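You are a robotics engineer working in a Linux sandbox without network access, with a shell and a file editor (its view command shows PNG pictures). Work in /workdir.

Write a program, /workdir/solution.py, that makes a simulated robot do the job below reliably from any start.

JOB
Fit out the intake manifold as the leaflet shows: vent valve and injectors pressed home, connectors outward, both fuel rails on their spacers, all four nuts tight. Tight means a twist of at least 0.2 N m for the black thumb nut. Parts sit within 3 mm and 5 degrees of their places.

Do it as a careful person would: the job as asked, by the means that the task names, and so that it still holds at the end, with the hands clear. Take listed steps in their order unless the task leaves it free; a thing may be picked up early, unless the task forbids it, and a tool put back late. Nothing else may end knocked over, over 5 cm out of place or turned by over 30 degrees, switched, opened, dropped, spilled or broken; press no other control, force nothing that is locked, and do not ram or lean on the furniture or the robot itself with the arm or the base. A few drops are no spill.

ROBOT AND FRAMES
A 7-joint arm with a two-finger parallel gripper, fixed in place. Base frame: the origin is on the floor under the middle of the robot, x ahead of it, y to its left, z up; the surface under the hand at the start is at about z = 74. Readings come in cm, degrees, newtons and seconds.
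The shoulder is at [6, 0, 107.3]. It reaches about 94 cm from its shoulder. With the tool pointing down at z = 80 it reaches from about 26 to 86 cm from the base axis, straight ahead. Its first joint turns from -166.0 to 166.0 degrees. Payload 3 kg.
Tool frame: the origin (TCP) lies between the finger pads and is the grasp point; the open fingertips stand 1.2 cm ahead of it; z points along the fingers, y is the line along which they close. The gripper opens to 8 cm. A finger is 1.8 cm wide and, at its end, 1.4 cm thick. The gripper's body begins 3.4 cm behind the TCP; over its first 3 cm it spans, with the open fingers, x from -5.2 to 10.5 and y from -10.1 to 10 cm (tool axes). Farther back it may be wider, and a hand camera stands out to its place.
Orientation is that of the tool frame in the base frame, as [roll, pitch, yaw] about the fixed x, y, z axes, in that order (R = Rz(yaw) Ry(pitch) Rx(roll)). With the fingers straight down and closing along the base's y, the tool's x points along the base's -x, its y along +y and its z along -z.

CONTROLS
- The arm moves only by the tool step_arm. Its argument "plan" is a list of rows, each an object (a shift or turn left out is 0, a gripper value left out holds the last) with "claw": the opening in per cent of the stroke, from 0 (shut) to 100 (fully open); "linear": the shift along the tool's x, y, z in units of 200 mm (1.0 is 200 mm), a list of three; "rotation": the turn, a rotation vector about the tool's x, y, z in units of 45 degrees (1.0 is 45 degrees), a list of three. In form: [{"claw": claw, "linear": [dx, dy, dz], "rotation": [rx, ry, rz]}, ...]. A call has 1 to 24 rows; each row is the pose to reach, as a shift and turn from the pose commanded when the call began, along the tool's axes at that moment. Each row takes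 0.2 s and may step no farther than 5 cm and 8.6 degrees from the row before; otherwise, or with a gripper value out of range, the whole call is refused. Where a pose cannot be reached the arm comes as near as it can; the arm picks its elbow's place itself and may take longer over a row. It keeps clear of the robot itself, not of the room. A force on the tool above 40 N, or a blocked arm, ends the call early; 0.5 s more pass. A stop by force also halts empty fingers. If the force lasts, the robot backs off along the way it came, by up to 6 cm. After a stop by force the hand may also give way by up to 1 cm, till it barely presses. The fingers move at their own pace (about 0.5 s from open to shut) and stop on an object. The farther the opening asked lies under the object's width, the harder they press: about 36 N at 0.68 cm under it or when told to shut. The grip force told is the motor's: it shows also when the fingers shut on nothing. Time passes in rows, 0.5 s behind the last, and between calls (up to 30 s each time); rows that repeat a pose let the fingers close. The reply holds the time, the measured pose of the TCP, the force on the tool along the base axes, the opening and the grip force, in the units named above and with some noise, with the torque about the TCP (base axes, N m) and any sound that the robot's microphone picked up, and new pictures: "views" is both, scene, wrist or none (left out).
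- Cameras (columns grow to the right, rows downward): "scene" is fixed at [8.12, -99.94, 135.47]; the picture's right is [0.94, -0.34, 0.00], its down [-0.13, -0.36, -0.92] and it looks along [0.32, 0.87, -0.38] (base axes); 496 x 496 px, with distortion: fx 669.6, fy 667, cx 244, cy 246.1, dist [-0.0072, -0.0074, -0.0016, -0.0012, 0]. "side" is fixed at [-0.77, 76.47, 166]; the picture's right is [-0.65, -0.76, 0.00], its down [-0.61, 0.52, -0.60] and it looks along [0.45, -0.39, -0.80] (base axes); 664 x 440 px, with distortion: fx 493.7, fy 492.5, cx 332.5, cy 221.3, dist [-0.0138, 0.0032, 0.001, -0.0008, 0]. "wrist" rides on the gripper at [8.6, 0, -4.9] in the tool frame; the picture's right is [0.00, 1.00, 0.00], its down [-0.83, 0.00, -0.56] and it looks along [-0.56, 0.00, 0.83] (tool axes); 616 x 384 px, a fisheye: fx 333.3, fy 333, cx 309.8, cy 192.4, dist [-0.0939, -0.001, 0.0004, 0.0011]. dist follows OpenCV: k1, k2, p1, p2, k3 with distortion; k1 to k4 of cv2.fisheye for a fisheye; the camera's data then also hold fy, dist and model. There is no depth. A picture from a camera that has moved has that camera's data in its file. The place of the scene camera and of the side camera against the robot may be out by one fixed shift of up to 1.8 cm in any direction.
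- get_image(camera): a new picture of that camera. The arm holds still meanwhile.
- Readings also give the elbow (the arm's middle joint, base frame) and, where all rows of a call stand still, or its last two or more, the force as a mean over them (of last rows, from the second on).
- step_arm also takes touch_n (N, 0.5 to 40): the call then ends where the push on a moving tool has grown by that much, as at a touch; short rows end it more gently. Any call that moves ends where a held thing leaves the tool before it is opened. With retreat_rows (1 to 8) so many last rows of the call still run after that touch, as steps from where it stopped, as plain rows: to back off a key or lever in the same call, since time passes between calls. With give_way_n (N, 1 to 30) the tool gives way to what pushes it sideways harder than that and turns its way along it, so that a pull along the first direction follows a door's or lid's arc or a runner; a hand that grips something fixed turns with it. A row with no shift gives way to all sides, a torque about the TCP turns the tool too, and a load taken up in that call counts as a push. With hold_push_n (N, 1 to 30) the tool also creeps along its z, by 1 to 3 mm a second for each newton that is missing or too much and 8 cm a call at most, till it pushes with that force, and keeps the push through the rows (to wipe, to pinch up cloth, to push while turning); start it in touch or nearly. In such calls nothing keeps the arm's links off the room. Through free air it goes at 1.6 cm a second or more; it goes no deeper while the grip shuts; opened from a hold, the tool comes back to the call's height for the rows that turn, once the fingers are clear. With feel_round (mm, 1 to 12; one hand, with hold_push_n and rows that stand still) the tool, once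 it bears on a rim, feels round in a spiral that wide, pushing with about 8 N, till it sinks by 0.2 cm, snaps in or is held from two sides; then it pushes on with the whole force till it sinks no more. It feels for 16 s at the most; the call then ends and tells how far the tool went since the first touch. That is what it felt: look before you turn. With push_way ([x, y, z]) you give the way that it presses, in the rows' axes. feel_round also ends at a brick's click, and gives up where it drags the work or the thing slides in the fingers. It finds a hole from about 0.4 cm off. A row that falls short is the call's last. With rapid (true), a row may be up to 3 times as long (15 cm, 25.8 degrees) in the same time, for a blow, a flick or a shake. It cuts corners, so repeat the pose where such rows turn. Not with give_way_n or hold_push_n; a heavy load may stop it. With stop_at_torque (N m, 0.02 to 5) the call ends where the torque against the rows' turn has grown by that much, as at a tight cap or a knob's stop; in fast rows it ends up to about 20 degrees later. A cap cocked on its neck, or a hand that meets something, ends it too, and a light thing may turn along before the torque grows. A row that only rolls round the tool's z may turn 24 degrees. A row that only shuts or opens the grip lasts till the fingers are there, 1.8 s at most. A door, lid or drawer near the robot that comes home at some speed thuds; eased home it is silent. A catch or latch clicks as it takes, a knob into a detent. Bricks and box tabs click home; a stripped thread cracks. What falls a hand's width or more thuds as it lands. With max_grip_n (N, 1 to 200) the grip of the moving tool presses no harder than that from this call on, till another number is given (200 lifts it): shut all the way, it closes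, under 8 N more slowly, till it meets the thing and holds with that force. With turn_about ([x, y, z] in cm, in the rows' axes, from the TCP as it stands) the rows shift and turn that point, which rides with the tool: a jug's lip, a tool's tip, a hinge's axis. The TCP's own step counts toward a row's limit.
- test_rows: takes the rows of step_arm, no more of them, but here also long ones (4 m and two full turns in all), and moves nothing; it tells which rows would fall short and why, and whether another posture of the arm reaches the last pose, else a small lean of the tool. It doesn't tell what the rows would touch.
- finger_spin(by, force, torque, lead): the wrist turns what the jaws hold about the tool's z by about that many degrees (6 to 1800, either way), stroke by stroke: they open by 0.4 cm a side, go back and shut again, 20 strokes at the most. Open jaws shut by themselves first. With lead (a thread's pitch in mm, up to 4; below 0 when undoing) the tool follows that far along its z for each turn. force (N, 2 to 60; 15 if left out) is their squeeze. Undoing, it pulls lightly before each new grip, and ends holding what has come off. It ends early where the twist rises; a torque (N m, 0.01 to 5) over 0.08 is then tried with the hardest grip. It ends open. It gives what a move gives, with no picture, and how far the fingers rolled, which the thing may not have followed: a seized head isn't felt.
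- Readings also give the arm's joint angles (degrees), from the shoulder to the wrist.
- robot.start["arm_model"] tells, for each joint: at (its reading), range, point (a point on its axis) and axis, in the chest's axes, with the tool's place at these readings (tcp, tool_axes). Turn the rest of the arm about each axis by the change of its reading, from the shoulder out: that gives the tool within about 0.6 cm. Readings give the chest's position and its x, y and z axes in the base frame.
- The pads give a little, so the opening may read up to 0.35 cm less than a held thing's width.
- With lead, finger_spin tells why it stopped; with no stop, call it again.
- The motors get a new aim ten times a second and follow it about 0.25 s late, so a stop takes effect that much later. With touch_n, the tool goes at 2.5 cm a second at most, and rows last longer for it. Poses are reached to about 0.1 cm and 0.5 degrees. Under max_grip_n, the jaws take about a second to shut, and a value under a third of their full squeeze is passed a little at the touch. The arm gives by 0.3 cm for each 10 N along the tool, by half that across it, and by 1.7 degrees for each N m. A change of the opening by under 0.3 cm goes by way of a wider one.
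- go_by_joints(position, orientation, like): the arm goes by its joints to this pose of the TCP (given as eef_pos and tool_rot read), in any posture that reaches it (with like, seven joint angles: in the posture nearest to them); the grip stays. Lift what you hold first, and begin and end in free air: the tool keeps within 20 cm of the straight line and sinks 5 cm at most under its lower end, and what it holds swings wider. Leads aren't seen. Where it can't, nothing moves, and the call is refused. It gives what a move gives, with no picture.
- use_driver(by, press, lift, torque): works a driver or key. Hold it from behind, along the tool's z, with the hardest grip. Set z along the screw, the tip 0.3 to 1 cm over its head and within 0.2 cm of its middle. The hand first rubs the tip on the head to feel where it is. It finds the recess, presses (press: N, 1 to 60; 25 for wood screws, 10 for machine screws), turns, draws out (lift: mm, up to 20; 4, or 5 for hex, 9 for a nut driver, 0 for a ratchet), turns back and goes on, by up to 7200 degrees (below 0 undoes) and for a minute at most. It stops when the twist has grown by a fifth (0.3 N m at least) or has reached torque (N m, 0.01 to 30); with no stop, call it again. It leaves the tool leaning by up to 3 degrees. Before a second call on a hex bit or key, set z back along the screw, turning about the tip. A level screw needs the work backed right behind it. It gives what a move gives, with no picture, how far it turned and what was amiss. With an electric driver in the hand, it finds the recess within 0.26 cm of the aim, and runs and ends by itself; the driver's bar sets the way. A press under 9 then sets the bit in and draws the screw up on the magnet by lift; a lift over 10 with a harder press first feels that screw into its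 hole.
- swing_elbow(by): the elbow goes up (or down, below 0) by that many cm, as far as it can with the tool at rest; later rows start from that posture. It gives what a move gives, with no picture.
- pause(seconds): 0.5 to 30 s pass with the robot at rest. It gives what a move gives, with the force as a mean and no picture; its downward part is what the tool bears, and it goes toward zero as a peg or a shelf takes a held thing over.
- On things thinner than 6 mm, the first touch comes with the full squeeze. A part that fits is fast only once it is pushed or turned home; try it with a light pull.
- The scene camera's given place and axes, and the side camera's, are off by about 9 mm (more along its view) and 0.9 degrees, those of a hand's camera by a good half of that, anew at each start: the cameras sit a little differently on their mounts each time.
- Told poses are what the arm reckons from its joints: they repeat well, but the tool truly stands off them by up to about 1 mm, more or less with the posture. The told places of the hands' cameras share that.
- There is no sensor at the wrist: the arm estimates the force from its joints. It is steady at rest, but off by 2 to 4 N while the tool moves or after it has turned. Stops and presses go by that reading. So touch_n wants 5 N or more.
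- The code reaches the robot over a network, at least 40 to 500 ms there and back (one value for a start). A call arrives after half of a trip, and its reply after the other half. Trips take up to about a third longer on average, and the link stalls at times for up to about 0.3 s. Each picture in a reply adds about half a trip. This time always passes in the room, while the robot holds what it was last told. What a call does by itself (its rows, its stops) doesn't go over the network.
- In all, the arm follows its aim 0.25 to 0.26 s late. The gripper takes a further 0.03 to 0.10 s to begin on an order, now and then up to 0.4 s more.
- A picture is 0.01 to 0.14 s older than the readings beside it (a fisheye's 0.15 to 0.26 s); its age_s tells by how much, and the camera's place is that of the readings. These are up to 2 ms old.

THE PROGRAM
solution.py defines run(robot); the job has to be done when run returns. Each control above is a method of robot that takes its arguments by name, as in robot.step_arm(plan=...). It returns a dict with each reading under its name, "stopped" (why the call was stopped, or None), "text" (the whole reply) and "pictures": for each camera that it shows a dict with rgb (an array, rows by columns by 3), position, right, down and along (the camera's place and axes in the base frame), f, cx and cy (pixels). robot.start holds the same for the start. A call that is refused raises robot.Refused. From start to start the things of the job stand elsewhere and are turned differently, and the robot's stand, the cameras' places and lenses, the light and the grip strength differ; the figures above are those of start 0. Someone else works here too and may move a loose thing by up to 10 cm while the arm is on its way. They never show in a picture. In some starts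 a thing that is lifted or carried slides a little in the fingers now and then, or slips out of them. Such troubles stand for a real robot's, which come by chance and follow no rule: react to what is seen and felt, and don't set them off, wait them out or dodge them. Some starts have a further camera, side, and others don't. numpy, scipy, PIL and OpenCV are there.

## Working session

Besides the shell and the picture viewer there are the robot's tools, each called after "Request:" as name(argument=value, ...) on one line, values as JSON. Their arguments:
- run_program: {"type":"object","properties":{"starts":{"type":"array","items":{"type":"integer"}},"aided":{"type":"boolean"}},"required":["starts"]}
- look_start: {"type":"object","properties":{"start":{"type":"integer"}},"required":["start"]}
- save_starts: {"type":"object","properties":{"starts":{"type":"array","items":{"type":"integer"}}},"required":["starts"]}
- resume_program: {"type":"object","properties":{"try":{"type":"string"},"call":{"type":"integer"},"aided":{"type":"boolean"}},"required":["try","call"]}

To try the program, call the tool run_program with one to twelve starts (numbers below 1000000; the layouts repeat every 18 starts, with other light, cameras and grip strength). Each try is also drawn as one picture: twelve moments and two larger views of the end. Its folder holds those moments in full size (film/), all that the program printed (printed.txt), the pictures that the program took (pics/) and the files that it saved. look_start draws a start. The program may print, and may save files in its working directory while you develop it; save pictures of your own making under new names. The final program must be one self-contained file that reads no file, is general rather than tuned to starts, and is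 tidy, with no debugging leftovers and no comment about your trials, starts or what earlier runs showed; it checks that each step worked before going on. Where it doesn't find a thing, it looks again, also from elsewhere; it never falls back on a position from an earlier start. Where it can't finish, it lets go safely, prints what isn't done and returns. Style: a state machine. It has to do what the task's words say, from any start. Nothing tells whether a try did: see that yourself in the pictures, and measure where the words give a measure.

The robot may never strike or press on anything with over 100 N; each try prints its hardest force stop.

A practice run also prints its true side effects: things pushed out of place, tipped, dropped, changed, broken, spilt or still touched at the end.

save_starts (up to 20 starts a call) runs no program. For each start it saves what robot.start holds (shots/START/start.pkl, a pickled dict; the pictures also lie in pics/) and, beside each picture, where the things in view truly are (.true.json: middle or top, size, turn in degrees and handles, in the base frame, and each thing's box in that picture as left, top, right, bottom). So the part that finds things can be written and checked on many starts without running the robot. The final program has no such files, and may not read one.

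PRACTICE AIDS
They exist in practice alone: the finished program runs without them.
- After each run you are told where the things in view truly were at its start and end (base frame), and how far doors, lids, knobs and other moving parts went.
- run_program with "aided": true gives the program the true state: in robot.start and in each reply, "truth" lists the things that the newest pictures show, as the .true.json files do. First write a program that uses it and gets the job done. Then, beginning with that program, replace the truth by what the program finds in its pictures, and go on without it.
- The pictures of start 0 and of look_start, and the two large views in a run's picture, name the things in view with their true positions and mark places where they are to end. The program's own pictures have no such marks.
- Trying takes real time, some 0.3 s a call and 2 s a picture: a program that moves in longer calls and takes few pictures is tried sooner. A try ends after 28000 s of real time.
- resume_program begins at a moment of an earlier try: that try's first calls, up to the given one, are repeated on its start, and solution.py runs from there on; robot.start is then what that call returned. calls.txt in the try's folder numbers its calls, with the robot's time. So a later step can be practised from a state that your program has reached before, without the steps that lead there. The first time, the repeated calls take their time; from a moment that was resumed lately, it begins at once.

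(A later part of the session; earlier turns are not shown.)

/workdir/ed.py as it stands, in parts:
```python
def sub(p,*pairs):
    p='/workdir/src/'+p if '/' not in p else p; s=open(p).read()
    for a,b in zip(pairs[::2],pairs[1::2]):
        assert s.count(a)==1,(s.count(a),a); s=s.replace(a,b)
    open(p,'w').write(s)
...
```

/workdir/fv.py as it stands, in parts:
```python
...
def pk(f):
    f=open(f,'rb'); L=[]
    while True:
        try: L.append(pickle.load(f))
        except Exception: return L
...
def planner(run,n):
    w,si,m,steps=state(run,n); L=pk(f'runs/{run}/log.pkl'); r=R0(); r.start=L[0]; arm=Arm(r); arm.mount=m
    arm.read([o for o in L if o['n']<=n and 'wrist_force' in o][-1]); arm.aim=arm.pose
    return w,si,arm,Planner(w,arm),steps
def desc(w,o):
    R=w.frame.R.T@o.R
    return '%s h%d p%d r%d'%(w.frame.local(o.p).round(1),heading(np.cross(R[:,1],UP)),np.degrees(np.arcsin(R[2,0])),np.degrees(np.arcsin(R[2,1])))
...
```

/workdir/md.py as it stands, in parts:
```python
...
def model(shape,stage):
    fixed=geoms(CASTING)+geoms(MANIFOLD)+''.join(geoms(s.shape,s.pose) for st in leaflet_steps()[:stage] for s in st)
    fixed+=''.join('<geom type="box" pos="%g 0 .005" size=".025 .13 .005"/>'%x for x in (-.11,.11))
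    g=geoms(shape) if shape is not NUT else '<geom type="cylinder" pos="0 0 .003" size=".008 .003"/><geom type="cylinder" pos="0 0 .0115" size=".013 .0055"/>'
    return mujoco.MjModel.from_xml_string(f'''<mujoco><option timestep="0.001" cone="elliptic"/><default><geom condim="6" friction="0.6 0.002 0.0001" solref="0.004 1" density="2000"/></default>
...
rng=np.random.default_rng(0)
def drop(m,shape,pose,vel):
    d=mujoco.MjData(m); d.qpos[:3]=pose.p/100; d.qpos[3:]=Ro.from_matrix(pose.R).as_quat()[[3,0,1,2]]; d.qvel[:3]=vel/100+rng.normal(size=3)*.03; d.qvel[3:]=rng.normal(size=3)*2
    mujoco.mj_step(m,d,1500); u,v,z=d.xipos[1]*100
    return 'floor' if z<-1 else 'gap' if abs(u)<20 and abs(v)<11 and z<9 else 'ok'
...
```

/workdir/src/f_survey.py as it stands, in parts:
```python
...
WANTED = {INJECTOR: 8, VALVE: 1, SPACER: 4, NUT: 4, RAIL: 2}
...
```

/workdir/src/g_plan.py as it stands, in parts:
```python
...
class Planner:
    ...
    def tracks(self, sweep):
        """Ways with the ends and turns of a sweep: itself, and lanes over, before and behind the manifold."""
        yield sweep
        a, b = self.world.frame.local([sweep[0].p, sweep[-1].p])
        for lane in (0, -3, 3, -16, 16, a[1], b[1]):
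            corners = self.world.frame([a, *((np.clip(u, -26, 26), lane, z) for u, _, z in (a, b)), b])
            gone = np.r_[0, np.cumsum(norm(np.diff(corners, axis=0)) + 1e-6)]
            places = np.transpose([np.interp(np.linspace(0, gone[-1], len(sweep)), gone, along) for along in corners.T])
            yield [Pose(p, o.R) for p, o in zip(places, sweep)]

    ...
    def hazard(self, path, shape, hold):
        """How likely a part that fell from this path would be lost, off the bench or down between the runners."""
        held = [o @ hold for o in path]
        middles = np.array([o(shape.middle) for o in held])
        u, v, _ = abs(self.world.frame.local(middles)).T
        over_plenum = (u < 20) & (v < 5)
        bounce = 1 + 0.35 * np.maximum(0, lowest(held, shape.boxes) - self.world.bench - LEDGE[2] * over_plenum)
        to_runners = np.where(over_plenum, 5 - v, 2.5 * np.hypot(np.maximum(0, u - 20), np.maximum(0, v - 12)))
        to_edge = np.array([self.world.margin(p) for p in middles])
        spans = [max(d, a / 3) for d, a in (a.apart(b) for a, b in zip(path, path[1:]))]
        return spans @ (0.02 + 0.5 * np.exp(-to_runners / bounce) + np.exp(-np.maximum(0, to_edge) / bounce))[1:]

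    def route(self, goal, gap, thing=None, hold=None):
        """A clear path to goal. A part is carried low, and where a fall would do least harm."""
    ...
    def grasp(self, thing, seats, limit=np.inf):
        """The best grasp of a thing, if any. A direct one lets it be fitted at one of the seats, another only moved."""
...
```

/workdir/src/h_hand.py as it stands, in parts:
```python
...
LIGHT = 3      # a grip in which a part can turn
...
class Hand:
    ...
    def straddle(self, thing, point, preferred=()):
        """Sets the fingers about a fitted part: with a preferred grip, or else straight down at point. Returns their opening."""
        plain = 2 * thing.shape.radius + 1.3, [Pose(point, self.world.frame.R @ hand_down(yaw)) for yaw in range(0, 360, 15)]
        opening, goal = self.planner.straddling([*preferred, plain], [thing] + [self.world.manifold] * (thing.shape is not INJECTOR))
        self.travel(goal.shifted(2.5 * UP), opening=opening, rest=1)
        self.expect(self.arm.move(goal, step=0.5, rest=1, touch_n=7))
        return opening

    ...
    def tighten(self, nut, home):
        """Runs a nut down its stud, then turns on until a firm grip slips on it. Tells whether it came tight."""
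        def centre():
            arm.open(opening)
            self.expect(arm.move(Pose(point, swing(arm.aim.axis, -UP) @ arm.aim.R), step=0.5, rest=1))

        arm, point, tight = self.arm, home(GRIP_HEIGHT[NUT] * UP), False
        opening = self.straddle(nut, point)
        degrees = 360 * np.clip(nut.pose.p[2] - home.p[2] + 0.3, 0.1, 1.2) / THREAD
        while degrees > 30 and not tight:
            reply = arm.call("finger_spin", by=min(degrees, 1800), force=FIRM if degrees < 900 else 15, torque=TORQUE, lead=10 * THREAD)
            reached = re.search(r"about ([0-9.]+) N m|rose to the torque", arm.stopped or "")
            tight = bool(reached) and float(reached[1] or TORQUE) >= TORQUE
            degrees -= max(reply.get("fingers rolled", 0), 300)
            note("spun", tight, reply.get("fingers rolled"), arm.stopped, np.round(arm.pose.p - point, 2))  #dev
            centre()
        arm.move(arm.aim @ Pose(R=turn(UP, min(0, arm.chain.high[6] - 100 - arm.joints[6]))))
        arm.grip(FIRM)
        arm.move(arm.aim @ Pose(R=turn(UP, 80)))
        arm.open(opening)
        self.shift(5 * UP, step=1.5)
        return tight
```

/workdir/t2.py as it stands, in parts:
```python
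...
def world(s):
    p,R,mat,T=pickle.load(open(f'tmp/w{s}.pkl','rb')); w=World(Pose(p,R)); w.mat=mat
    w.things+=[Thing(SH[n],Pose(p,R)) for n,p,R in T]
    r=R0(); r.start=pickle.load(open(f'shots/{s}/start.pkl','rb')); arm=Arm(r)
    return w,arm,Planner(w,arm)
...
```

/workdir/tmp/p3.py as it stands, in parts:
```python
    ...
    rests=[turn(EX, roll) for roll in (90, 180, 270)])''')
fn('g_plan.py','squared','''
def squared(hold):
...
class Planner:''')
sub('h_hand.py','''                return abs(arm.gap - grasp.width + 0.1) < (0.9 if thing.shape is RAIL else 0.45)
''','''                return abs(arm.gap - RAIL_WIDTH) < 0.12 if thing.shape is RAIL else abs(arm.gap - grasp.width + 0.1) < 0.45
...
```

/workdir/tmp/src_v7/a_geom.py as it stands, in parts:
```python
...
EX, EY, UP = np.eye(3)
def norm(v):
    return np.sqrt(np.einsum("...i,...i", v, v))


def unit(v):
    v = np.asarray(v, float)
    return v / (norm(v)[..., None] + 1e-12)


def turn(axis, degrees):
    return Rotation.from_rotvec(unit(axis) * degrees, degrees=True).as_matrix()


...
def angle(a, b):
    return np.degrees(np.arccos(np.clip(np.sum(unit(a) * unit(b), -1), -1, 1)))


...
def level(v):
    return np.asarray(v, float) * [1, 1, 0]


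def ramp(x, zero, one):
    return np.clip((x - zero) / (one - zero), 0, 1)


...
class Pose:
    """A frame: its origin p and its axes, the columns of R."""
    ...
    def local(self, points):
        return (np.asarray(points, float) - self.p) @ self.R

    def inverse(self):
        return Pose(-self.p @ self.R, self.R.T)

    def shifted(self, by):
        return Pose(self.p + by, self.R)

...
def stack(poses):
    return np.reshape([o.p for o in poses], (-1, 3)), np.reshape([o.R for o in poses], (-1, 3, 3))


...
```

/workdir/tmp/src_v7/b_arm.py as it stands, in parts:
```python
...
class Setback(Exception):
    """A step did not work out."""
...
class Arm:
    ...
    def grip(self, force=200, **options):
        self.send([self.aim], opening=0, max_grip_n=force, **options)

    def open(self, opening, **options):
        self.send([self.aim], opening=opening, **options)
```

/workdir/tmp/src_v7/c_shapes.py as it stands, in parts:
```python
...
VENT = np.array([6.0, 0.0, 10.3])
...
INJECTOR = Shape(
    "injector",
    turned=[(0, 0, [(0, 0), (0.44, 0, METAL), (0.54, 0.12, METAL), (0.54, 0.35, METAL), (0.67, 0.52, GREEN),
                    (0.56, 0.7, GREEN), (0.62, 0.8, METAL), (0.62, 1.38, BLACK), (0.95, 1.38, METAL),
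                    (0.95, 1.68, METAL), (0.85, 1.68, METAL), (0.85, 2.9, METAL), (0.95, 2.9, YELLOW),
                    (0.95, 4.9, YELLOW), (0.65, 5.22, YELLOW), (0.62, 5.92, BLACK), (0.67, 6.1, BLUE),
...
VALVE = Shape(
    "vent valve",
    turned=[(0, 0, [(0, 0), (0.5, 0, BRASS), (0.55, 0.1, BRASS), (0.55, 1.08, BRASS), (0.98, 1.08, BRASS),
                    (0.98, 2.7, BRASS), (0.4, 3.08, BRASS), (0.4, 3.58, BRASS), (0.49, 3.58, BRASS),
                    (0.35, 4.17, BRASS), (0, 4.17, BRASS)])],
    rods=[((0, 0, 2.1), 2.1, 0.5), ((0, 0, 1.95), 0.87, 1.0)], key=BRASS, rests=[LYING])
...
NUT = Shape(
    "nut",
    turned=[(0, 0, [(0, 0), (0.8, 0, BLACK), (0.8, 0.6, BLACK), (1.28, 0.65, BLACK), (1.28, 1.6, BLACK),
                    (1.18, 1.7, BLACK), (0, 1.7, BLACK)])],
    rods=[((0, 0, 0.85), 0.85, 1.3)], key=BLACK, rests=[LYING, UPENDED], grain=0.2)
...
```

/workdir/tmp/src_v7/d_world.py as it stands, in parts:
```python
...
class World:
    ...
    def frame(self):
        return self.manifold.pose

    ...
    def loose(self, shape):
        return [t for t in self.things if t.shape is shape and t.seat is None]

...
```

```bash
cd /workdir && cat md.py; sed -n 95,203p src/c_shapes.py
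```

```text
# my own rough drop model, for weighing carrying lanes
from dv import *
import mujoco
from scipy.spatial.transform import Rotation as Ro
def geoms(shape,pose=Pose()):
    s=''; q=Ro.from_matrix(pose.R).as_quat()[[3,0,1,2]]
    for r in shape.solids:
        p=pose(r[:3])/100
        s+='<geom type="%s" pos="%g %g %g" quat="%g %g %g %g" size="%s"/>'%('cylinder' if r[6] else 'box',*p,*q,'%g %g'%(r[6]/100,r[5]/100) if r[6] else '%g %g %g'%tuple(r[3:6]/100))
    return s
def model(shape,stage):
    fixed=geoms(CASTING)+geoms(MANIFOLD)+''.join(geoms(s.shape,s.pose) for st in leaflet_steps()[:stage] for s in st)
    fixed+=''.join('<geom type="box" pos="%g 0 .005" size=".025 .13 .005"/>'%x for x in (-.11,.11))
    g=geoms(shape) if shape is not NUT else '<geom type="cylinder" pos="0 0 .003" size=".008 .003"/><geom type="cylinder" pos="0 0 .0115" size=".013 .0055"/>'
    return mujoco.MjModel.from_xml_string(f'''<mujoco><option timestep="0.001" cone="elliptic"/><default><geom condim="6" friction="0.6 0.002 0.0001" solref="0.004 1" density="2000"/></default>
<worldbody><geom type="box" pos="0 .08 -.05" size=".6 .30 .05"/>{fixed}<body><freejoint/>{g}</body></worldbody></mujoco>''')
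rng=np.random.default_rng(0)
def drop(m,shape,pose,vel):
    d=mujoco.MjData(m); d.qpos[:3]=pose.p/100; d.qpos[3:]=Ro.from_matrix(pose.R).as_quat()[[3,0,1,2]]; d.qvel[:3]=vel/100+rng.normal(size=3)*.03; d.qvel[3:]=rng.normal(size=3)*2
    mujoco.mj_step(m,d,1500); u,v,z=d.xipos[1]*100
    return 'floor' if z<-1 else 'gap' if abs(u)<20 and abs(v)<11 and z<9 else 'ok'
if __name__=='__main__':
  for shape,stage,name,Rs in ((INJECTOR,1,'upright',[turn(EY,a)@turn(UP,b) for a in(-20,0,20) for b in(0,180)]),(INJECTOR,1,'lying u',[turn(EY,a)@turn(UP,b) for a in(-90,90) for b in(0,180)]),
      (INJECTOR,1,'lying v',[turn(UP,90)@turn(EY,a)@turn(UP,b) for a in(-90,90) for b in(0,180)]),(SPACER,2,'spacer',[turn(EY,a) for a in(-10,2,10)]),(NUT,4,'nut',[turn(EY,a) for a in(-10,2,10)]))[int(sys.argv[1]):int(sys.argv[2])]:
    m=model(shape,stage); out=[]
    for v,z in ((0,10.3),(0,14.6),(3,10.3),(3,14.6),(7.8,15.3),(10.2,8 if shape is INJECTOR else 15),(-15,1),(-15,2.5),(-15,8),(-15,14),(-18,2.5),(-18,8),(16,8),(19,8)):
        c=collections.Counter()
        for k in range(36):
            R=Rs[k%len(Rs)]; u=rng.uniform(-18,18) if z>11 or abs(v)>5 else rng.uniform(-18,0)
            o=Pose(np.array([u,v,0])-R@shape.core,R); o=o.shifted((z-o(shape.points)[:,2].min())*UP)
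            c[drop(m,shape,o,np.array([rng.choice([-13,13]),0,0]))]+=1
        out.append('v%g/z%g:%d+%d'%(v,z,100*c['gap']/36,100*c['floor']/36))
    print(name,' '.join(out))
            count = int(abs(z1 - z0) / self.grain + 0.7)
            if abs(share) < 1 and count:
                t = (np.arange(count)[:, None] + 0.5) / count
                for a in np.arctan2(away[1], away[0]) + np.arccos(share) * np.array([-1, 1]):
                    foot, top = (np.array([x + r * np.cos(a), y + r * np.sin(a), z]) for r, z in ((r0, z0), (r1, z1)))
                    found.append(np.c_[foot + t * (top - foot), np.tile(unit(top - foot), (count, 1))])
        found = np.concatenate(found)
        return found[:, :3], found[:, 3:]

    def cast(self, eye, rays):
        """How far each ray goes until it meets the shape, and which material it meets."""
        x, y, r0, z0, r1, z1, material = self.bands.T
        dx, dy, dz = rays.T[:, :, None]
        slope = (r1 - r0) / (z1 - z0)
        radius, x, y = r0 + slope * (eye[2] - z0), eye[0] - x, eye[1] - y
        a, b = dx ** 2 + dy ** 2 - (slope * dz) ** 2 + 1e-12, x * dx + y * dy - radius * slope * dz
        square = b * b - a * (x * x + y * y - radius ** 2)
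        depths = [np.full((len(rays), 1), 1e5)]
        for sign in (-1, 1):
            t = (sign * np.sqrt(np.maximum(square, 0)) - b) / a
            z = eye[2] + t * dz
            depths.append(np.where((square > 0) & (t > 0) & ((z - z0) * (z - z1) <= 0), t, np.inf))
        depths.append(enter_boxes(eye - self.blocks[:, :3], rays[:, None], self.blocks[:, 3:6]))
        depths = np.concatenate(depths, 1)
        return depths.min(1), np.r_[OTHER, material, material, self.blocks[:, 6]].astype(int)[depths.argmin(1)]


def enter_boxes(eye, rays, half):
    """How far rays go until they enter boxes; all is given in the boxes' own frames."""
    inverse = 1 / (rays + 1e-12)
    middle, spread = -eye * inverse, half * abs(inverse)
    near, far = middle - spread, middle + spread
    near = np.maximum(np.maximum(near[..., 0], near[..., 1]), near[..., 2])
    far = np.minimum(np.minimum(far[..., 0], far[..., 1]), far[..., 2])
    return np.where((near < far) & (near > 0), near, np.inf)


def slab(name, x, y, z, material):
    return Shape(name, blocks=[((0, 0, z / 2), (x / 2, y / 2, z / 2), material)], key=material, grain=0.12 * np.sqrt(x + y))


# The manifold's frame: on the bench under its middle, x from the throttle to the blind end.
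PITCH, PORT_ROW, STUD_ROW = 11.18, 10.2, 7.8
PORTS = np.array([[k * PITCH, side * PORT_ROW, 6.3] for side in (-1, 1) for k in (-1.5, -0.5, 0.5, 1.5)])
POSTS = np.array([[k * PITCH, side * STUD_ROW, 9.0] for side in (-1, 1) for k in (-1, 1)])
VENT = np.array([6.0, 0.0, 10.3])
STUD_TOP = 14.3
LEDGE = np.array([20.0, 0.0, 9.0])  # the upper edge of the plenum's blind end

LYING, UPENDED = turn(EY, 90), turn(EY, 180)

MANIFOLD = Shape(
    "manifold",
    turned=[(x, y, [(1.2, z - 1.2), (1.2, z, OTHER), (bore + 0.22, z, BRIGHT), (bore, z - 0.25, BRIGHT),
                    (bore, z - 1.2, BLACK), (0, z - 1.19, BLACK)])
            for (x, y, z), bore in zip([VENT, *PORTS], [0.6] + 8 * [0.69])]
    + [(x, y, [(0.95, 1.8), (0.95, z, OTHER), (0.3, z, OTHER), (0.3, z + 0.7, OTHER), (0.3, STUD_TOP - 0.08, BRIGHT),
               (0.22, STUD_TOP, BRIGHT), (0, STUD_TOP, BRIGHT)]) for x, y, z in POSTS],
    rods=[((x, y, z - 1.2), 1.2, 1.2) for x, y, z in [*PORTS, VENT]]
    + [((x, y, z / 2), z / 2, 0.95) for x, y, z in POSTS] + [((x, y, STUD_TOP - 3), 3, 0.3) for x, y, _ in POSTS])
CASTING = Shape(
    "casting",
    blocks=[((0, 0, 6), (20, 5, 3), METAL), ((-21.4, 0, 6), (1.4, 2.7, 2.7), METAL)]
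    + [((0, side * 9.8, 1), (21.1, 2.5, 1.05), METAL) for side in (-1, 1)]
    + [((x, np.sign(y) * at, top / 2 + 1), (1.85, half, top / 2 - 1), METAL)
       for x, y, _ in PORTS for at, half, top in ((6, 1, 7.3), (7.6, 0.6, 6.7), (8.8, 0.6, 5.7), (10.5, 1.1, 4.6))], grain=9)
INJECTOR = Shape(
    "injector",
    turned=[(0, 0, [(0, 0), (0.44, 0, METAL), (0.54, 0.12, METAL), (0.54, 0.35, METAL), (0.67, 0.52, GREEN),
                    (0.56, 0.7, GREEN), (0.62, 0.8, METAL), (0.62, 1.38, BLACK), (0.95, 1.38, METAL),
                    (0.95, 1.68, METAL), (0.85, 1.68, METAL), (0.85, 2.9, METAL), (0.95, 2.9, YELLOW),
                    (0.95, 4.9, YELLOW), (0.65, 5.22, YELLOW), (0.62, 5.92, BLACK), (0.67, 6.1, BLUE),
                    (0.54, 6.27, BLUE), (0.54, 6.5, METAL), (0.44, 6.6, METAL), (0, 6.6, METAL)])],
    blocks=[((0, 1.7, 3.95), (0.68, 0.93, 0.57), BLACK)],
    rods=[((0, 0, 3.3), 3.3, 0.65), ((0, 0, 3.25), 1.9, 0.95)], key=YELLOW,
    rests=[LYING @ turn(UP, roll) for roll in (-10, 90, 190)] + [turn(EX, -58)])
VALVE = Shape(
    "vent valve",
    turned=[(0, 0, [(0, 0), (0.5, 0, BRASS), (0.55, 0.1, BRASS), (0.55, 1.08, BRASS), (0.98, 1.08, BRASS),
                    (0.98, 2.7, BRASS), (0.4, 3.08, BRASS), (0.4, 3.58, BRASS), (0.49, 3.58, BRASS),
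                    (0.35, 4.17, BRASS), (0, 4.17, BRASS)])],
    rods=[((0, 0, 2.1), 2.1, 0.5), ((0, 0, 1.95), 0.87, 1.0)], key=BRASS, rests=[LYING])
SPACER = Shape(
    "spacer",
    turned=[(0, 0, [(0, 0), (0.74, 0, BLUE), (0.8, 0.06, BLUE), (0.8, 2.94, BLUE), (0.74, 3, BLUE), (0, 3, BLUE)])],
    rods=[((0, 0, 1.5), 1.5, 0.8)], key=BLUE, rests=[LYING], grain=0.18)
NUT = Shape(
    "nut",
    turned=[(0, 0, [(0, 0), (0.8, 0, BLACK), (0.8, 0.6, BLACK), (1.28, 0.65, BLACK), (1.28, 1.6, BLACK),
                    (1.18, 1.7, BLACK), (0, 1.7, BLACK)])],
    rods=[((0, 0, 0.85), 0.85, 1.3)], key=BLACK, rests=[LYING, UPENDED], grain=0.2)
EARS = np.array([[k * PITCH, STUD_ROW - PORT_ROW, 1.6] for k in (-1, 1)])
RAIL = Shape(
    "fuel rail",
    turned=[(x, y, [(0.38, z), (1.0, z, RED), (1.0, z + 0.8, RED), (0.38, z + 0.8, RED), (0.38, z, RED)])
            for x, y, z in EARS],
    blocks=[((0, 0, 1.2), (20.1, 1.06, 1.16), RED)] + [((x, y + 0.95, z + 0.4), (0.8, 0.4, 0.4), RED) for x, y, z in EARS]
    + [((side * 20.6, 0, 1.2), (0.5, 0.6, 0.6), BLACK) for side in (-1, 1)],
    rods=[((x, y, z + 0.4), 0.4, 1.0) for x, y, z in EARS], key=RED, grain=0.4,
    rests=[turn(EX, roll) for roll in (90, 180, 270)])
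RACK = slab("injector rack", 11.1, 21.6, 1.9, WOOD)
BOARD = slab("peg board", 10.7, 21.6, 0.75, WOOD)
BLOCK = slab("valve block", 4.4, 4.4, 1.8, WOOD)
LEAFLET = slab("leaflet", 42.0, 0.3, 29.7, PAPER)
LEAFLET_LEAN = 28.6
PEGS = Shape("pegs", turned=[(0, 0, [(0.25, 0.75), (0.25, 2.0, WOOD)])],
             rods=[((x, y, 1.0), 1.0, 0.25) for x in (-2.65, 2.65) for y in (2.7, 8.0)])
```

```bash
cd /workdir && cat > md2.py <<'EOF'
from md import *
for shape,stage,name,Rs in ((INJECTOR,1,'upright',[turn(EY,a)@turn(UP,b) for a in(-20,0,20) for b in(0,180)]),(INJECTOR,1,'lying u',[turn(EY,a)@turn(UP,b) for a in(-90,90) for b in(0,180)]),
      (INJECTOR,1,'lying v',[turn(UP,90)@turn(EY,a)@turn(UP,b) for a in(-90,90) for b in(0,180)]))[int(sys.argv[1]):int(sys.argv[2])]:
    m=model(shape,stage); out=[]
    for u0,u1,v,z in ((-18,0,0,10.3),(-18,0,0,9.7),(3,9,0,14.8),(9,12,0,13),(3,9,3.2,10.3),(3,9,2.8,9.7),(-18,18,15,3),(-18,18,16,8),(-18,18,18,8),(-18,18,16,13),(-18,18,-15,3),(-18,18,-16,7)):
        c=collections.Counter()
        for k in range(48):
            R=Rs[k%len(Rs)]; u=rng.uniform(u0,u1)
            o=Pose(np.array([u,v,0])-R@shape.core,R); o=o.shifted((z-o(shape.points)[:,2].min())*UP)
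            c[drop(m,shape,o,np.array([rng.choice([-13,13]),0,0]))]+=1
        out.append('u%d/v%g/z%g:%d+%d'%(u0,v,z,100*c['gap']/48,100*c['floor']/48))
    print(name,' '.join(out))
EOF
(python3 md2.py 0 1 & python3 md2.py 1 3; wait) 2>&1 | tail
```

```text
upright u-18/v0/z10.3:0+0 u-18/v0/z9.7:0+0 u3/v0/z14.8:6+0 u9/v0/z13:2+0 u3/v3.2/z10.3:18+0 u3/v2.8/z9.7:20+0 u-18/v15/z3:0+0 u-18/v16/z8:0+0 u-18/v18/z8:0+0 u-18/v16/z13:0+0 u-18/v-15/z3:0+0 u-18/v-16/z7:0+0
lying u u-18/v0/z10.3:0+0 u-18/v0/z9.7:0+0 u3/v0/z14.8:25+2 u9/v0/z13:0+0 u3/v3.2/z10.3:12+0 u3/v2.8/z9.7:4+6 u-18/v15/z3:0+0 u-18/v16/z8:0+0 u-18/v18/z8:0+0 u-18/v16/z13:0+0 u-18/v-15/z3:0+0 u-18/v-16/z7:0+0
lying v u-18/v0/z10.3:0+0 u-18/v0/z9.7:0+0 u3/v0/z14.8:2+0 u9/v0/z13:0+0 u3/v3.2/z10.3:0+0 u3/v2.8/z9.7:6+12 u-18/v15/z3:0+0 u-18/v16/z8:0+0 u-18/v18/z8:0+0 u-18/v16/z13:0+0 u-18/v-15/z3:0+0 u-18/v-16/z7:0+0
```

```bash
cd /workdir && python3 dr.py 001 2>&1 | grep -v "^03[23]" | sed 's/array//; s/_start/_/' | cut -c1-150
```

```text
012_3 152 RIGHT injector g0 from [21.3 -1.1 12.4] stop [21.2 -1.  12.5] -> (([22.3,  0.9,  1.7]), 90)
013_3 216 RIGHT injector g34 from [-49.6 -11.4   5.6] stop [-37.2   0.8  18. ] -> (([-40. ,   0.9,   0.9]), 90)
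013_3 307 PICK spacer g34 from [ 30.6 -18.5   2.4] stop [ 30.5 -18.6   6.4] -> (([ 32.3, -19.8,   0.8]), 90)
013_5 51 RIGHT injector g28 from [-24.6  15.8   5.3] stop [-5.7 14.7 18.1] -> (([-25.6,  18. ,   0.8]), 90)
013_5 145 RIGHT injector g28 from [-43.3  -3.4   5.5] stop [-22.4   7.2  17.9] -> (([-50.8,  -4.6,   0.8]), 90)
013_5 201 RIGHT injector g28 from [ 48.4 -12.2   5.6] stop [44.1 -8.5 15. ] -> (([ 67.8, -67.4, -73.2]), 90)
015_1 152 RIGHT injector g0 from [21.5 -0.8 12.4] stop [21.5 -0.8 12.4] -> (([34.6,  1.5,  0.8]), 90)
015_1 235 PICK injector g21 from [-15.6 -15.    1.6] stop [-15.6 -15.7   3.1] -> (([-17.2, -16.4,   0.8]), 90)
015_13 438 PICK spacer g23 from [21.5 -4.2  2.3] stop [22.5 -4.2  5. ] -> (([22.3, -4.3,  1.4]), 0)
015_15 21 FIT vent valve g40 from [43.5 -8.4  5.7] stop [31.1 -2.4  6.9] -> ?
015_15 306 MOVE_ASIDE injector g40 from [-16.4 -16.7   4.5] stop [-30.3 -13.8   4.8] -> (([-27.1, -16.2,   0.9]), 90)
015_15 354 FIT spacer g40 from [ 12.1 -15.2   5.3] stop [ 3.9  0.2 17.7] -> (([11.7,  2.5, 10.1]), 90)
015_15 416 FIT spacer g40 from [ 38.4 -15.2   5.3] stop [ 1.  0. 16.] -> (([11.2,  0.4,  9.9]), 84)
015_16 108 RIGHT injector g0 from [21.4 -0.9 12.8] stop [21.4 -0.9 12.8] -> (([37. ,  0.9,  0.9]), 90)
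015_17 83 RIGHT injector g25 from [ -9.3 -18.5   5.4] stop [ 22.7 -15.8  11.8] -> (([ 18.8, -16.7,   1.4]), 58)
015_17 257 RIGHT injector g25 from [-45.1   3.1   4.7] stop [-33.7   1.2   5.7] -> (([-39.2,   1.6,   0.8]), 90)
015_17 307 MOVE_ASIDE injector g24 from [-28.2  32.7   4.7] stop [-43.4  10.5   4.8] -> (([-38.9,  13.5,   0.8]), 90)
015_7 146 RIGHT injector g0 from [21.4  0.9 12.6] stop [21.4  0.9 12.6] -> (([23.3, -2.6,  1.6]), 90)
015_8 123 RIGHT injector g0 from [22.3 -1.  11.7] stop [22.3 -1.  11.7] -> (([37.6, -3.3,  1.5]), 90)
016_0 174 FIT injector g34 from [22.1  0.8 11.6] stop [ 16.5 -13.3  12.6] -> (([  5.2, -42.9, -68.8]), 90)
016_10 253 MOVE_ASIDE injector g28 from [-24.2  10.9   4.2] stop [-40.9  10.1   4.8] -> (([-26.4,  12.7,   0.8]), 90)
016_10 505 FIT fuel rail g28 from [27.2 19.   5.3] stop [26.8 12.2 17.3] -> (([28.1, 22.8,  1.1]), 0)
016_11 505 MOVE_ASIDE fuel rail g39 from [ -2.  -10.3  18.6] stop [-1.9 -4.2 21. ] -> (([-0.5, -5.6, 12.5]), 65)
016_12 174 RIGHT injector g5 from [21.3 -0.  12.8] stop [21.2 -0.   9. ] -> (([22. ,  0.1,  4.1]), 5)
016_3 36 FIT vent valve g35 from [ 23.1 -16.9   5.7] stop [12.3  0.1 13.3] -> ?
016_3 210 RIGHT injector g32 from [21.2 -0.9 12.3] stop [22.  -0.9 11.3] -> (([23.9, -1.8,  1.7]), 90)
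016_4 363 FIT spacer g42 from [31.6 -0.6  6.1] stop [18.   0.1 13. ] -> (([28.9,  0.3,  1.5]), 90)
016_9 483 FIT nut g30 from [-0.4  0.  14.6] stop [-11.2   5.8  18.1] -> (([-9.9, -0.6,  9.7]), 0)
028_121 126 RIGHT injector g0 from [21.2  1.  10.7] stop [21.3  1.  10.7] -> (([22.2,  2.3,  0.9]), 90)
028_121 355 MOVE_ASIDE spacer g38 from [23.  -4.3  5. ] stop [30.3 -1.6  7.9] -> (([25.5, -5.9,  1.6]), 89)
```

```bash
cd /workdir && grep -n "40 N" runs/033_start143/log.txt runs/033_start152/log.txt | cut -c1-220; python3 ls.py 033_start152 624:682 v | cut -c1-170 | tail -52
```

```text
runs/033_start143/log.txt:274:  #191 1  t=495/750(1.5) p=[40.09, -12.81, 82.97] F=[0.2, -0.4, -3.8] gap=4.10/0 stopped in row 1: the force on the tool passed its limit at 40 N (the  {'heard': 'pop'}
runs/033_start152/log.txt:1062:  #666 finger_spin {'by': 1800, 'force': 15, 'torque': 0.23, 'lead': 1.0} t=1816/2203(34.3) p=[56.84, 4.21, 88.73] F=[1.0, -1.6, 0.3] gap=0.55/21 the force on the tool passed its limit at 4
runs/033_start152/log.txt:1063:spun False 850.0 the force on the tool passed its limit at 40 N (the readings are from after the stop); the commanded pose is now the measured one [ 0.04 -0.01  0.1 ]
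confirm 3 .47 [.34 18.48] at [10.8 -6.2 9.2] t28 TRUE [-.12 .19 -.5] t108 y119.0/27
grasp c2.1 w2.6/4.0 True [11.3 -5.9 10.5] h79 p18 r19
  #649 8 p=[61.4 4.97 90.59] F=[1.5 2.2 -.7] gap=3.98/0
  #650 15 {touch_n: 7} p=[58.22 5.51 84.44] F=[.8 1.6 -.8] gap=3.98/0
  #651 1 {max_grip_n: 3} p=[58.21 5.47 84.47] F=[1.0 1.9 -1.0] gap=2.73/4
  #652 1 {max_grip_n: 200} p=[58.21 5.47 84.47] F=[1.0 1.8 -1.3] gap=2.65/25
  #653 4 p=[59.77 5.43 87.01] F=[.9 .5 -2.0] gap=2.65/25
== RIGHT nut t=1681
== FIT nut t=1681
placing c0.0 [11.18 -7.8 12.8] [11.1 -7.9 15.] h89 p0 r0
  #654 15 p=[56.65 4.19 92.95] F=[-1.0 .3 -.2] gap=2.65/25
  #655 5P p=[56.65 4.21 91.39] F=[-.2 -.2 -2.4] gap=2.65/24
hold .73 [-.09 -.04 .34] slant .5 [.09 2.28] at [11.1 -7.8 16.1] t3 TRUE [-.29 .17 -.35] t118 y73.0/30
line up [-.03 .04 -.01] [.07 2.27]
  #656 3 p=[56.66 4.25 90.95] F=[-.1 -1.0 -.3] gap=2.65/25
line err [-.01 .02 -.01] [.23 .12 -.02]
  #657 10 {touch_n: 5} p=[56.66 4.25 90.92] F=[-.6 -.3 -.5] gap=2.65/25 row 3: TOUCH aske
  #658 4 {hold_push_n: 8 feel_round: 4 push_way: [.010471784116245796 .034897583140953634 .9993360297859489]} p=[56.81 4.76 89.51] F=[-1.1 -.5 -.1] gap=2.65/24 row 4:
felt
home True [.14 .53 .55]
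  #659 1 p=[56.81 4.75 89.5] F=[-1.1 -.9 -1.1] gap=3.55/0
  #660 4 p=[56.63 4.79 94.99] F=[-.4 .2 -1.1] gap=3.55/0
== TIGHTEN nut t=1697
  #661 4 p=[56.88 4.23 91.07] F=[-1.4 .3 .0] gap=3.82/0
  #662 6 {touch_n: 7} p=[56.86 4.24 88.59] F=[.8 .0 .3] gap=3.82/0
  #663 finger_spin {by: 1800 force: 15 torque: .23 lead: 1.0} p=[56.82 4.24 88.68] F=[.1 .3 -1.1] gap=1.25/0 it turns too hard or the strokes slip at about .20 N m {fi
spun False 720.0 it turns too hard, or the strokes slip, at about .20 N m [.02 .02 .05]
  #664 1 p=[56.82 4.24 88.68] F=[.1 .3 -1.0] gap=3.82/0
  #665 2 p=[56.82 4.24 88.68] F=[.2 .4 -1.0] gap=3.82/0
  #666 finger_spin {by: 1800 force: 15 torque: .23 lead: 1.0} p=[56.84 4.21 88.73] F=[1.0 -1.6 .3] gap=0.55/21 the force on the tool passed its limit at 40 N (the readin
spun False 850.0 the force on the tool passed its limit at 40 N (the readings are from after the stop); the commanded pose is now the measured one [.04 -.01 .1]
  #667 1 p=[56.84 4.21 88.73] F=[1.1 -1.5 .2] gap=3.86/0
  #668 2 p=[56.84 4.21 88.62] F=[1.2 -1.5 1.0] gap=3.86/0
  #669 finger_spin {by: np.float64(1470.537066889674) force: 15 torque: .23 lead: 1.0} p=[56.85 4.29 88.67] F=[.4 .9 .2] gap=1.25/0 it turns too hard or the strokes sl
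spun False 195.0 it turns too hard, or the strokes slip, at about .20 N m [.05 .07 .04]
  #670 1 p=[56.85 4.29 88.67] F=[.6 .8 .2] gap=3.86/0
  #671 2 p=[56.82 4.18 88.67] F=[.5 1.2 .3] gap=3.86/0
  #672 finger_spin {by: np.float64(1170.537066889674) force: 15 torque: .23 lead: 1.0} p=[56.87 4.27 88.72] F=[.5 -.5 .1] gap=1.25/0 the twist at the wrist rose to the
spun True 172.0 the twist at the wrist rose to the torque asked for [.07 .05 .09]
  #673 1 p=[56.88 4.27 88.72] F=[.6 -.5 .2] gap=3.82/0
  #674 2 p=[56.82 4.18 88.62] F=[.9 -.2 .1] gap=3.82/0
  #675 1 p=[56.82 4.19 88.62] F=[.8 -.2 .1] gap=3.82/0
  #676 1 {max_grip_n: 28} p=[56.78 4.17 88.61] F=[2.0 -1.4 .0] gap=0.55/27
  #677 10 p=[56.77 4.29 88.61] F=[2.2 4.1 -1.1] gap=0.55/27
  #678 1 p=[56.76 4.29 88.61] F=[1.7 3.9 -.9] gap=3.82/0
  #679 4 p=[56.74 4.3 93.59] F=[2.4 3.6 -3.1] gap=3.82/0
== CHECK nut t=1878
  #680 9P p=[52.7 3.88 97.95] F=[2.1 2.2 -.8] gap=7.96/0
  #681 10P p=[61.19 4.59 97.84] F=[2.8 3.6 -1.0] gap=7.96/0
check .03 [-.03 .06 -.11] [-. -. .] at [11.2 -7.9 13.5] t0
== SEARCH nut t=1883
  #682 14P p=[56.31 5.19 96.74] F=[4.8 6.6 -1.9] gap=7.96/0
```

```bash
cd /workdir && cat > g36.py <<'EOF'
from fv import *
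import time
run,n=sys.argv[1],int(sys.argv[2])
w,si,arm,pl,steps=planner(run,n)
seats=next(filter(None,([s for s in st if not s.done] for st in steps)))
old=pl.closings
def closings(thing,direct):
    ways=old(thing,direct)
    if direct: return ways
    return ways+[(c+2+abs(k)*4,unit(way+k*UP)) for c,way in ways for k in (-0.4,-0.2,0.2,0.4)]
for t in w.loose(seats[0].shape):
  for f in (old,closings):
    pl.closings=f; t0=time.time()
    g=pl.grasp(t,seats)
    print(w.frame.local(t.middle),'%.1fs'%(time.time()-t0), g and ('c%.1f w%.1f/%.1f'%(g.cost,g.width,g.opening),desc(w,g.pose),'off %.0f'%(angle(g.pose.R[:,1],t.pose.axis)-90),t.pose.local(g.pose.p),arm.chain.inverse([g.pose])))
EOF
python3 g36.py 033_start143 370; python3 ls.py 032_start134 0:900 s | tail -2;  python3 g36.py 032_start134 380
```

```text
[-25.04  36.24   0.94] 23.2s None
[-25.04  36.24   0.94] 29.9s None
365 inj .78[-24.7 12.1 .9] t89 c9.7 p29 MOVE_ASIDE SEARCH
378 inj .73[-48.1 11.7 .9] t89 c1.9 p0 H.73/-24 >c0.6 H.75/-25 [-.09 .11 .16] snap C.72 [. .03 -.06] [.2 -.2 -.2] y135.0/-45 SURVEY C.18 [-.36 -.71 1.51] [-10.9 -2.1 52.1] SURVEY C.19 [.16 .16 .34] [-3.9 -10.7 136.] SURVEY LEAVE
[-48.13  11.72   0.93] 0.5s ('c1.9 w3.7/5.0', '[-48.1  11.1   1.5] h100 p0 r0', 'off 0', array([0.55, 0.8 , 3.96]), (array([[ 69.57,  43.21,  -0.06, 105.41,  -0.23,  31.42,  13.74]]), array([0.])))
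[-48.13  11.72   0.93] 0.5s ('c1.9 w3.7/5.0', '[-48.1  11.1   1.5] h100 p0 r0', 'off 0', array([0.55, 0.8 , 3.96]), (array([[ 69.57,  43.21,  -0.06, 105.41,  -0.23,  31.42,  13.74]]), array([0.])))
```

```bash
cd /workdir && sed -n 1,60p fv.py; ls *.py | tr '\n' ' '; grep -l hazard *.py
```

```text
from dv import *
# fv.py run filter(kind:name) [from:to] size cols : overlays of logged fits
SH={s.name:s for s in (INJECTOR,VALVE,SPACER,NUT,RAIL,RACK,BOARD,BLOCK,LEAFLET,PEGS)}
def pk(f):
    f=open(f,'rb'); L=[]
    while True:
        try: L.append(pickle.load(f))
        except Exception: return L
def state(run,n):
    D=pk(f'runs/{run}/states.pkl'); d=([D[0]]+[x for x in D if x['n']<=n])[-1]
    w=World(Pose(*d['frame'])); w.mat=d['mat']; steps=leaflet_steps(); seats=sum(steps,[])
    for s,x in zip(seats,d['done']): s.done=x
    for nm,p,k in d['things']:
        w.things.append(Thing(SH[nm],Pose(*p))); w.things[-1].seat=None if k is None else seats[k]
    si=Sight.__new__(Sight); si.world=w; si.gain=d['gain']
    return w,si,Pose(*d['mount']),steps
class R0: pass
def planner(run,n):
    w,si,m,steps=state(run,n); L=pk(f'runs/{run}/log.pkl'); r=R0(); r.start=L[0]; arm=Arm(r); arm.mount=m
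    arm.read([o for o in L if o['n']<=n and 'wrist_force' in o][-1]); arm.aim=arm.pose
    return w,si,arm,Planner(w,arm),steps
def desc(w,o):
    R=w.frame.R.T@o.R
    return '%s h%d p%d r%d'%(w.frame.local(o.p).round(1),heading(np.cross(R[:,1],UP)),np.degrees(np.arcsin(R[2,0])),np.degrees(np.arcsin(R[2,1])))
if __name__=='__main__':
    run=sys.argv[1]; kind,name=sys.argv[2].split(':'); a,b=map(int,sys.argv[3].split(':')); V=views(run); ims=[]
    for n,k,nm,p,R in pk(f'runs/{run}/fits.pkl'):
        if k.startswith(kind) and name in nm and a<=n<=b:
            w,si,m,_=state(run,n); pose=Pose(p,R); sk=[t for t in w.things if t.shape.name==nm]
            for v in [v for v in V if v.n<=n][-(2 if k.startswith('check') else 1):]:
                v.remount(m); ims.append(label(overlay(si,SH[nm],pose,v,sk,int(sys.argv[4])),'%d %s'%(n,k)))
    save(mont(ims,int(sys.argv[5])))
an.py c1.py c2.py c3.py c4.py dr.py dv.py ed.py fs.py fv.py fv2.py g1.py g10.py g11.py g12.py g13.py g14.py g15.py g16.py g17.py g18.py g19.py g2.py g20.py g21.py g22.py g23.py g24.py g25.py g26.py g27.py g3.py g34.py g35.py g36.py g4.py g5.py g6.py g7.py g8.py g9.py geo.py h1.py h2.py h3.py h4.py h5.py h6.py jq.py k1.py k2.py ls.py md.py md2.py md3.py mkh.py mont.py pr.py pv.py sh.py shp.py solution.py st.py st2.py st3.py sv.py t1.py t10.py t11.py t12.py t13.py t14.py t15.py t2.py t3.py t4.py t5.py t6.py t7.py t8.py t9.py tb.py tj.py tr.py solution.py
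t2.py
```

```bash
cd /workdir && cp -r src tmp/src_v8 && python3 - <<'EOF'
from ed import *
sub('g_plan.py','''        to_runners = np.where(over_plenum, 5 - v, 2.5 * np.hypot(np.maximum(0, u - 20), np.maximum(0, v - 12)))
''','''        to_runners = np.where(over_plenum, 5 - v, 4 * np.hypot(np.maximum(0, u - 20), np.maximum(0, v - 12)))
        to_runners = np.minimum(to_runners, norm(level(middles - self.world.frame(VENT))) * (shape is not VALVE or np.inf))
''',
'''(0, -3, 3, -16, 16, a[1], b[1])''','''(0, -3, 3, -16, 16, 18, a[1], b[1])''')
sub('g_plan.py','''        to_runners = np.minimum(to_runners, norm(level(middles - self.world.frame(VENT))) * (shape is not VALVE or np.inf))
''','''        to_runners *= ramp(norm(level(middles - self.world.frame(VENT))), 1, 6)  # the valve would turn it aside
''')
sub('h_hand.py','''        opening = self.straddle(nut, point)
''','''        opening = self.straddle(nut, point)
        arm.grip(LIGHT)
        if arm.gap < 1.5 * NUT.radius:
            raise Setback("the nut is not on its stud")
        arm.open(opening, max_grip_n=200)
''')
EOF
./build.sh dev "STOP=lambda job:job.tries[State.RECOVER]>8 or job.tries[State.SURVEY]>2 or job.tries[State.PICK]>10"
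cat > g37.py <<'EOF'
from fv import *
import time
# replays the carried legs of a run with the present route planner
run=sys.argv[1]
L=pk(f'runs/{run}/log.pkl'); F=pk(f'runs/{run}/fits.pkl')
for k,x in enumerate(L):
    if k<2 or x.get('tag') not in('RIGHT','FIT') or L[k-1].get('tag')==x['tag'] or 'eef_pos' not in L[k-1]: continue
    j=k
    while len(L[j].get('args',{}).get('plan',[]))>=21 and not L[j+1].get('args',{}).get('max_grip_n') and L[j+1].get('args',{}).get('views')=='none': j+=1
    if L[j].get('stopped') or 'eef_pos' not in L[j]: continue
    w,si,arm,pl,steps=planner(run,L[k-1]['n'])
    P=lambda a:Pose(a['eef_pos'],Rotation.from_euler('xyz',a['tool_rot'],degrees=True).as_matrix())
    t=min((t for t in w.things if t.shape in WANTED and not t.seat),key=lambda t:norm(t.middle-arm.pose.p))
    hold=arm.pose.inverse()@t.pose
    t0=time.time(); path=pl.route(P(L[j]),arm.gap,t,hold)
    loc=w.frame.local(stack(path)[0])
    print(x['n'],x['tag'],t.shape.name[:3],'hz %.1f'%pl.hazard(path,t.shape,hold),'%.1fs'%(time.time()-t0),' '.join('%d,%d,%d'%tuple(loc[i].round()) for i in (0,18,27,35,43,52,-1)))
EOF
python3 g37.py 033_start145
```

```text
2342 solution.py
22 FIT ven hz 3.5 1.0s 41,10,6 36,7,8 29,2,8 24,0,12 18,0,13 11,0,14 6,0,15
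47 RIGHT inj hz 2.0 1.3s -22,10,7 -18,18,8 -5,18,11 7,18,10 18,18,9 24,10,9 24,0,11
53 FIT inj hz 6.4 1.5s 22,0,11 22,-6,15 22,-13,8 19,-16,7 12,-16,7 6,-16,11 6,-10,13
75 RIGHT inj hz 4.3 1.3s -28,-17,4 -27,-1,11 -26,18,6 -9,18,6 7,18,13 21,14,10 21,-1,12
81 FIT inj hz 2.3 1.2s 22,-1,12 22,3,12 22,9,12 22,13,9 21,16,8 17,15,12 17,11,13
103 RIGHT inj hz 3.8 1.4s -32,14,4 -21,18,7 -8,18,6 4,18,10 16,18,13 21,10,13 21,-1,11
109 FIT inj hz 3.1 1.4s 22,-1,11 22,8,12 22,17,9 14,18,12 5,18,12 -5,18,9 -5,11,13
130 RIGHT inj hz 3.3 1.3s -40,13,5 -27,17,6 -13,18,11 0,18,8 14,18,10 21,11,11 21,-1,11
136 FIT inj hz 10.1 1.3s 22,-1,11 22,-5,12 22,-10,14 22,-14,14 20,-16,7 17,-15,12 17,-11,13
170 RIGHT inj hz 3.6 1.4s -48,-3,4 -37,8,5 -23,18,6 -7,18,10 8,18,10 21,13,10 21,-1,11
176 FIT inj hz 12.4 1.4s 22,-1,11 22,12,11 14,18,10 2,18,7 -6,14,16 -6,0,15 -6,-11,13
210 RIGHT inj hz 3.9 1.4s -45,-8,4 -36,5,5 -24,18,6 -8,18,10 8,18,10 21,13,11 21,-1,12
216 FIT inj hz 3.3 1.4s 22,-1,11 22,10,12 19,18,10 8,18,14 -3,18,10 -14,18,14 -17,11,13
250 RIGHT inj hz 3.7 1.4s -44,3,4 -33,12,5 -18,18,10 -4,18,9 11,18,11 21,12,11 21,-1,11
256 FIT inj hz 2.5 1.5s 22,-1,11 22,5,11 22,12,10 20,16,12 13,16,12 6,16,13 6,11,14
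289 RIGHT inj hz 3.9 1.5s -45,4,4 -33,13,4 -19,18,7 -4,18,10 11,18,10 21,12,12 21,-1,11
295 FIT inj hz 12.2 1.4s 22,-1,11 15,0,15 5,0,20 -3,0,15 -11,0,15 -17,-4,15 -17,-11,14
318 FIT spa hz 6.4 1.2s 29,-16,5 28,-9,10 26,-1,8 22,0,13 16,0,13 11,-1,16 11,-8,19
334 RIGHT spa hz 0.9 0.8s 31,11,4 30,8,5 28,5,5 27,1,7 25,0,9 23,0,12 21,0,12
339 FIT spa hz 4.4 1.5s 22,0,12 19,0,13 16,0,13 14,0,13 12,1,15 12,5,18 12,8,19
355 FIT spa hz 5.3 1.3s 36,7,5 29,15,5 19,18,8 9,18,11 -1,18,8 -11,17,12 -11,8,19
371 FIT spa hz 10.1 1.2s 41,-7,5 32,-3,7 21,0,13 11,0,16 1,0,16 -10,0,13 -11,-8,19
415 FIT fue hz 10.9 2.9s -23,20,5 -23,11,18 -23,0,14 -18,-3,13 -10,-3,14 -1,-3,16 0,-10,17
438 FIT fue hz 9.1 3.7s 27,20,4 22,18,16 16,18,25 10,18,28 4,18,25 0,16,18 0,10,17
458 FIT nut hz 11.1 1.8s -3,-17,5 -4,-16,10 -7,-16,10 -9,-16,12 -11,-16,16 -11,-11,18 -11,-8,19
489 FIT nut hz 13.1 1.7s 22,-18,5 19,-18,6 16,-18,6 13,-18,10 11,-17,15 11,-12,18 11,-8,19
520 FIT nut hz 4.7 1.2s 48,13,5 40,15,4 30,17,7 23,18,11 16,18,12 11,15,16 11,8,19
551 FIT nut hz 5.5 1.3s 51,0,5 40,8,4 28,16,5 16,18,9 4,18,10 -10,18,12 -11,8,19
```

```bash
cd /workdir && python3 - <<'EOF'
from ed import *
sub('g_plan.py','self.world.frame(VENT))), 1, 6)','self.world.frame(VENT))), 0, 4.5)')
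EOF
./build.sh dev "STOP=lambda job:job.tries[State.RECOVER]>8 or job.tries[State.SURVEY]>2 or job.tries[State.PICK]>10"; python3 g37.py 033_start141
```

```text
2342 solution.py
22 FIT ven hz 2.8 0.9s 43,-8,6 37,-5,6 30,-2,8 24,0,12 18,0,13 11,0,13 6,0,15
44 RIGHT inj hz 3.5 1.2s -26,15,5 -17,18,6 -5,18,5 6,18,6 17,18,10 21,10,11 21,1,12
50 FIT inj hz 8.9 1.4s 22,1,12 22,-6,14 22,-13,8 19,-16,9 13,-16,10 6,-16,10 5,-11,13
71 RIGHT inj hz 13.5 1.6s -6,-17,4 -6,-10,15 -6,-1,12 0,0,15 8,0,17 16,0,13 21,1,12
77 FIT inj hz 2.2 1.1s 22,1,12 22,5,11 22,10,12 22,14,8 20,16,8 17,15,12 17,11,13
97 RIGHT inj hz 4.8 1.2s -27,-18,5 -26,-2,10 -26,17,7 -11,18,10 5,18,12 21,16,10 21,1,12
103 FIT inj hz 3.1 1.4s 22,1,12 22,9,12 21,18,10 13,18,13 5,18,11 -5,18,9 -5,11,13
124 RIGHT inj hz 3.3 1.5s -32,15,4 -22,18,6 -8,18,10 3,18,11 15,18,10 21,11,13 21,1,12
130 FIT inj hz 10.2 1.4s 22,1,12 22,-4,12 22,-9,14 22,-13,14 20,-16,7 17,-15,12 17,-11,13
149 RIGHT inj hz 3.6 1.4s -43,3,5 -32,12,4 -18,18,8 -4,18,8 10,18,12 21,13,12 21,1,11
161 FIT inj hz 9.4 1.5s 22,-1,11 17,0,15 9,0,19 3,0,19 -4,0,15 -6,-5,15 -6,-11,13
196 RIGHT inj hz 3.5 1.5s -42,-6,4 -34,7,5 -22,18,6 -7,18,10 8,18,10 21,15,11 21,1,11
208 FIT inj hz 4.6 1.5s 22,-1,11 22,9,11 18,16,12 8,16,10 -2,16,13 -13,16,11 -17,11,13
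255 RIGHT inj hz 4.1 1.6s -19,17,4 -10,18,9 0,18,6 10,18,8 19,18,8 21,9,13 21,1,11
261 FIT inj hz 2.6 1.5s 22,1,11 22,7,12 22,13,9 19,16,12 13,16,13 6,16,13 6,11,13
294 RIGHT inj hz 3.8 1.5s -45,-6,4 -35,7,5 -23,18,7 -8,18,13 8,18,12 21,14,12 21,1,11
306 FIT inj hz 9.7 1.5s 22,-1,12 15,0,15 5,0,20 -3,0,15 -11,0,15 -17,-4,15 -17,-11,13
339 FIT spa hz 8.2 1.7s 12,-15,5 12,-15,7 12,-15,8 11,-15,11 11,-15,15 11,-11,18 11,-8,19
355 FIT spa hz 12.6 1.5s 20,-18,5 20,-11,11 20,-3,13 17,-3,13 13,-3,15 11,2,16 11,8,19
371 FIT spa hz 5.6 1.5s 27,-1,6 26,10,6 21,16,9 11,16,10 1,16,11 -10,16,14 -11,8,19
387 FIT spa hz 9.2 1.3s 38,-15,5 31,-7,5 22,0,13 12,0,15 2,0,16 -10,0,13 -11,-8,19
435 FIT fue hz 4.2 2.7s 27,23,5 20,23,10 13,23,10 7,23,10 1,23,10 -1,16,14 -1,10,17
457 FIT fue hz 12.2 3.3s -22,22,5 -18,18,11 -9,18,14 -2,17,15 -2,8,18 -2,-2,17 -2,-10,17
478 FIT nut hz 10.9 1.9s 6,-18,5 7,-16,8 8,-16,11 10,-16,11 11,-16,15 11,-11,18 11,-8,19
510 FIT nut hz 4.2 1.6s 27,14,5 25,18,9 21,18,11 16,18,11 12,18,13 11,13,17 11,8,18
542 FIT nut hz 9.4 1.5s 33,-18,5 29,-8,7 22,0,12 12,0,15 2,0,17 -9,0,13 -11,-8,18
573 FIT nut hz 5.3 1.7s 38,12,5 28,17,12 18,18,15 8,18,14 -2,18,12 -11,17,15 -11,8,18
```

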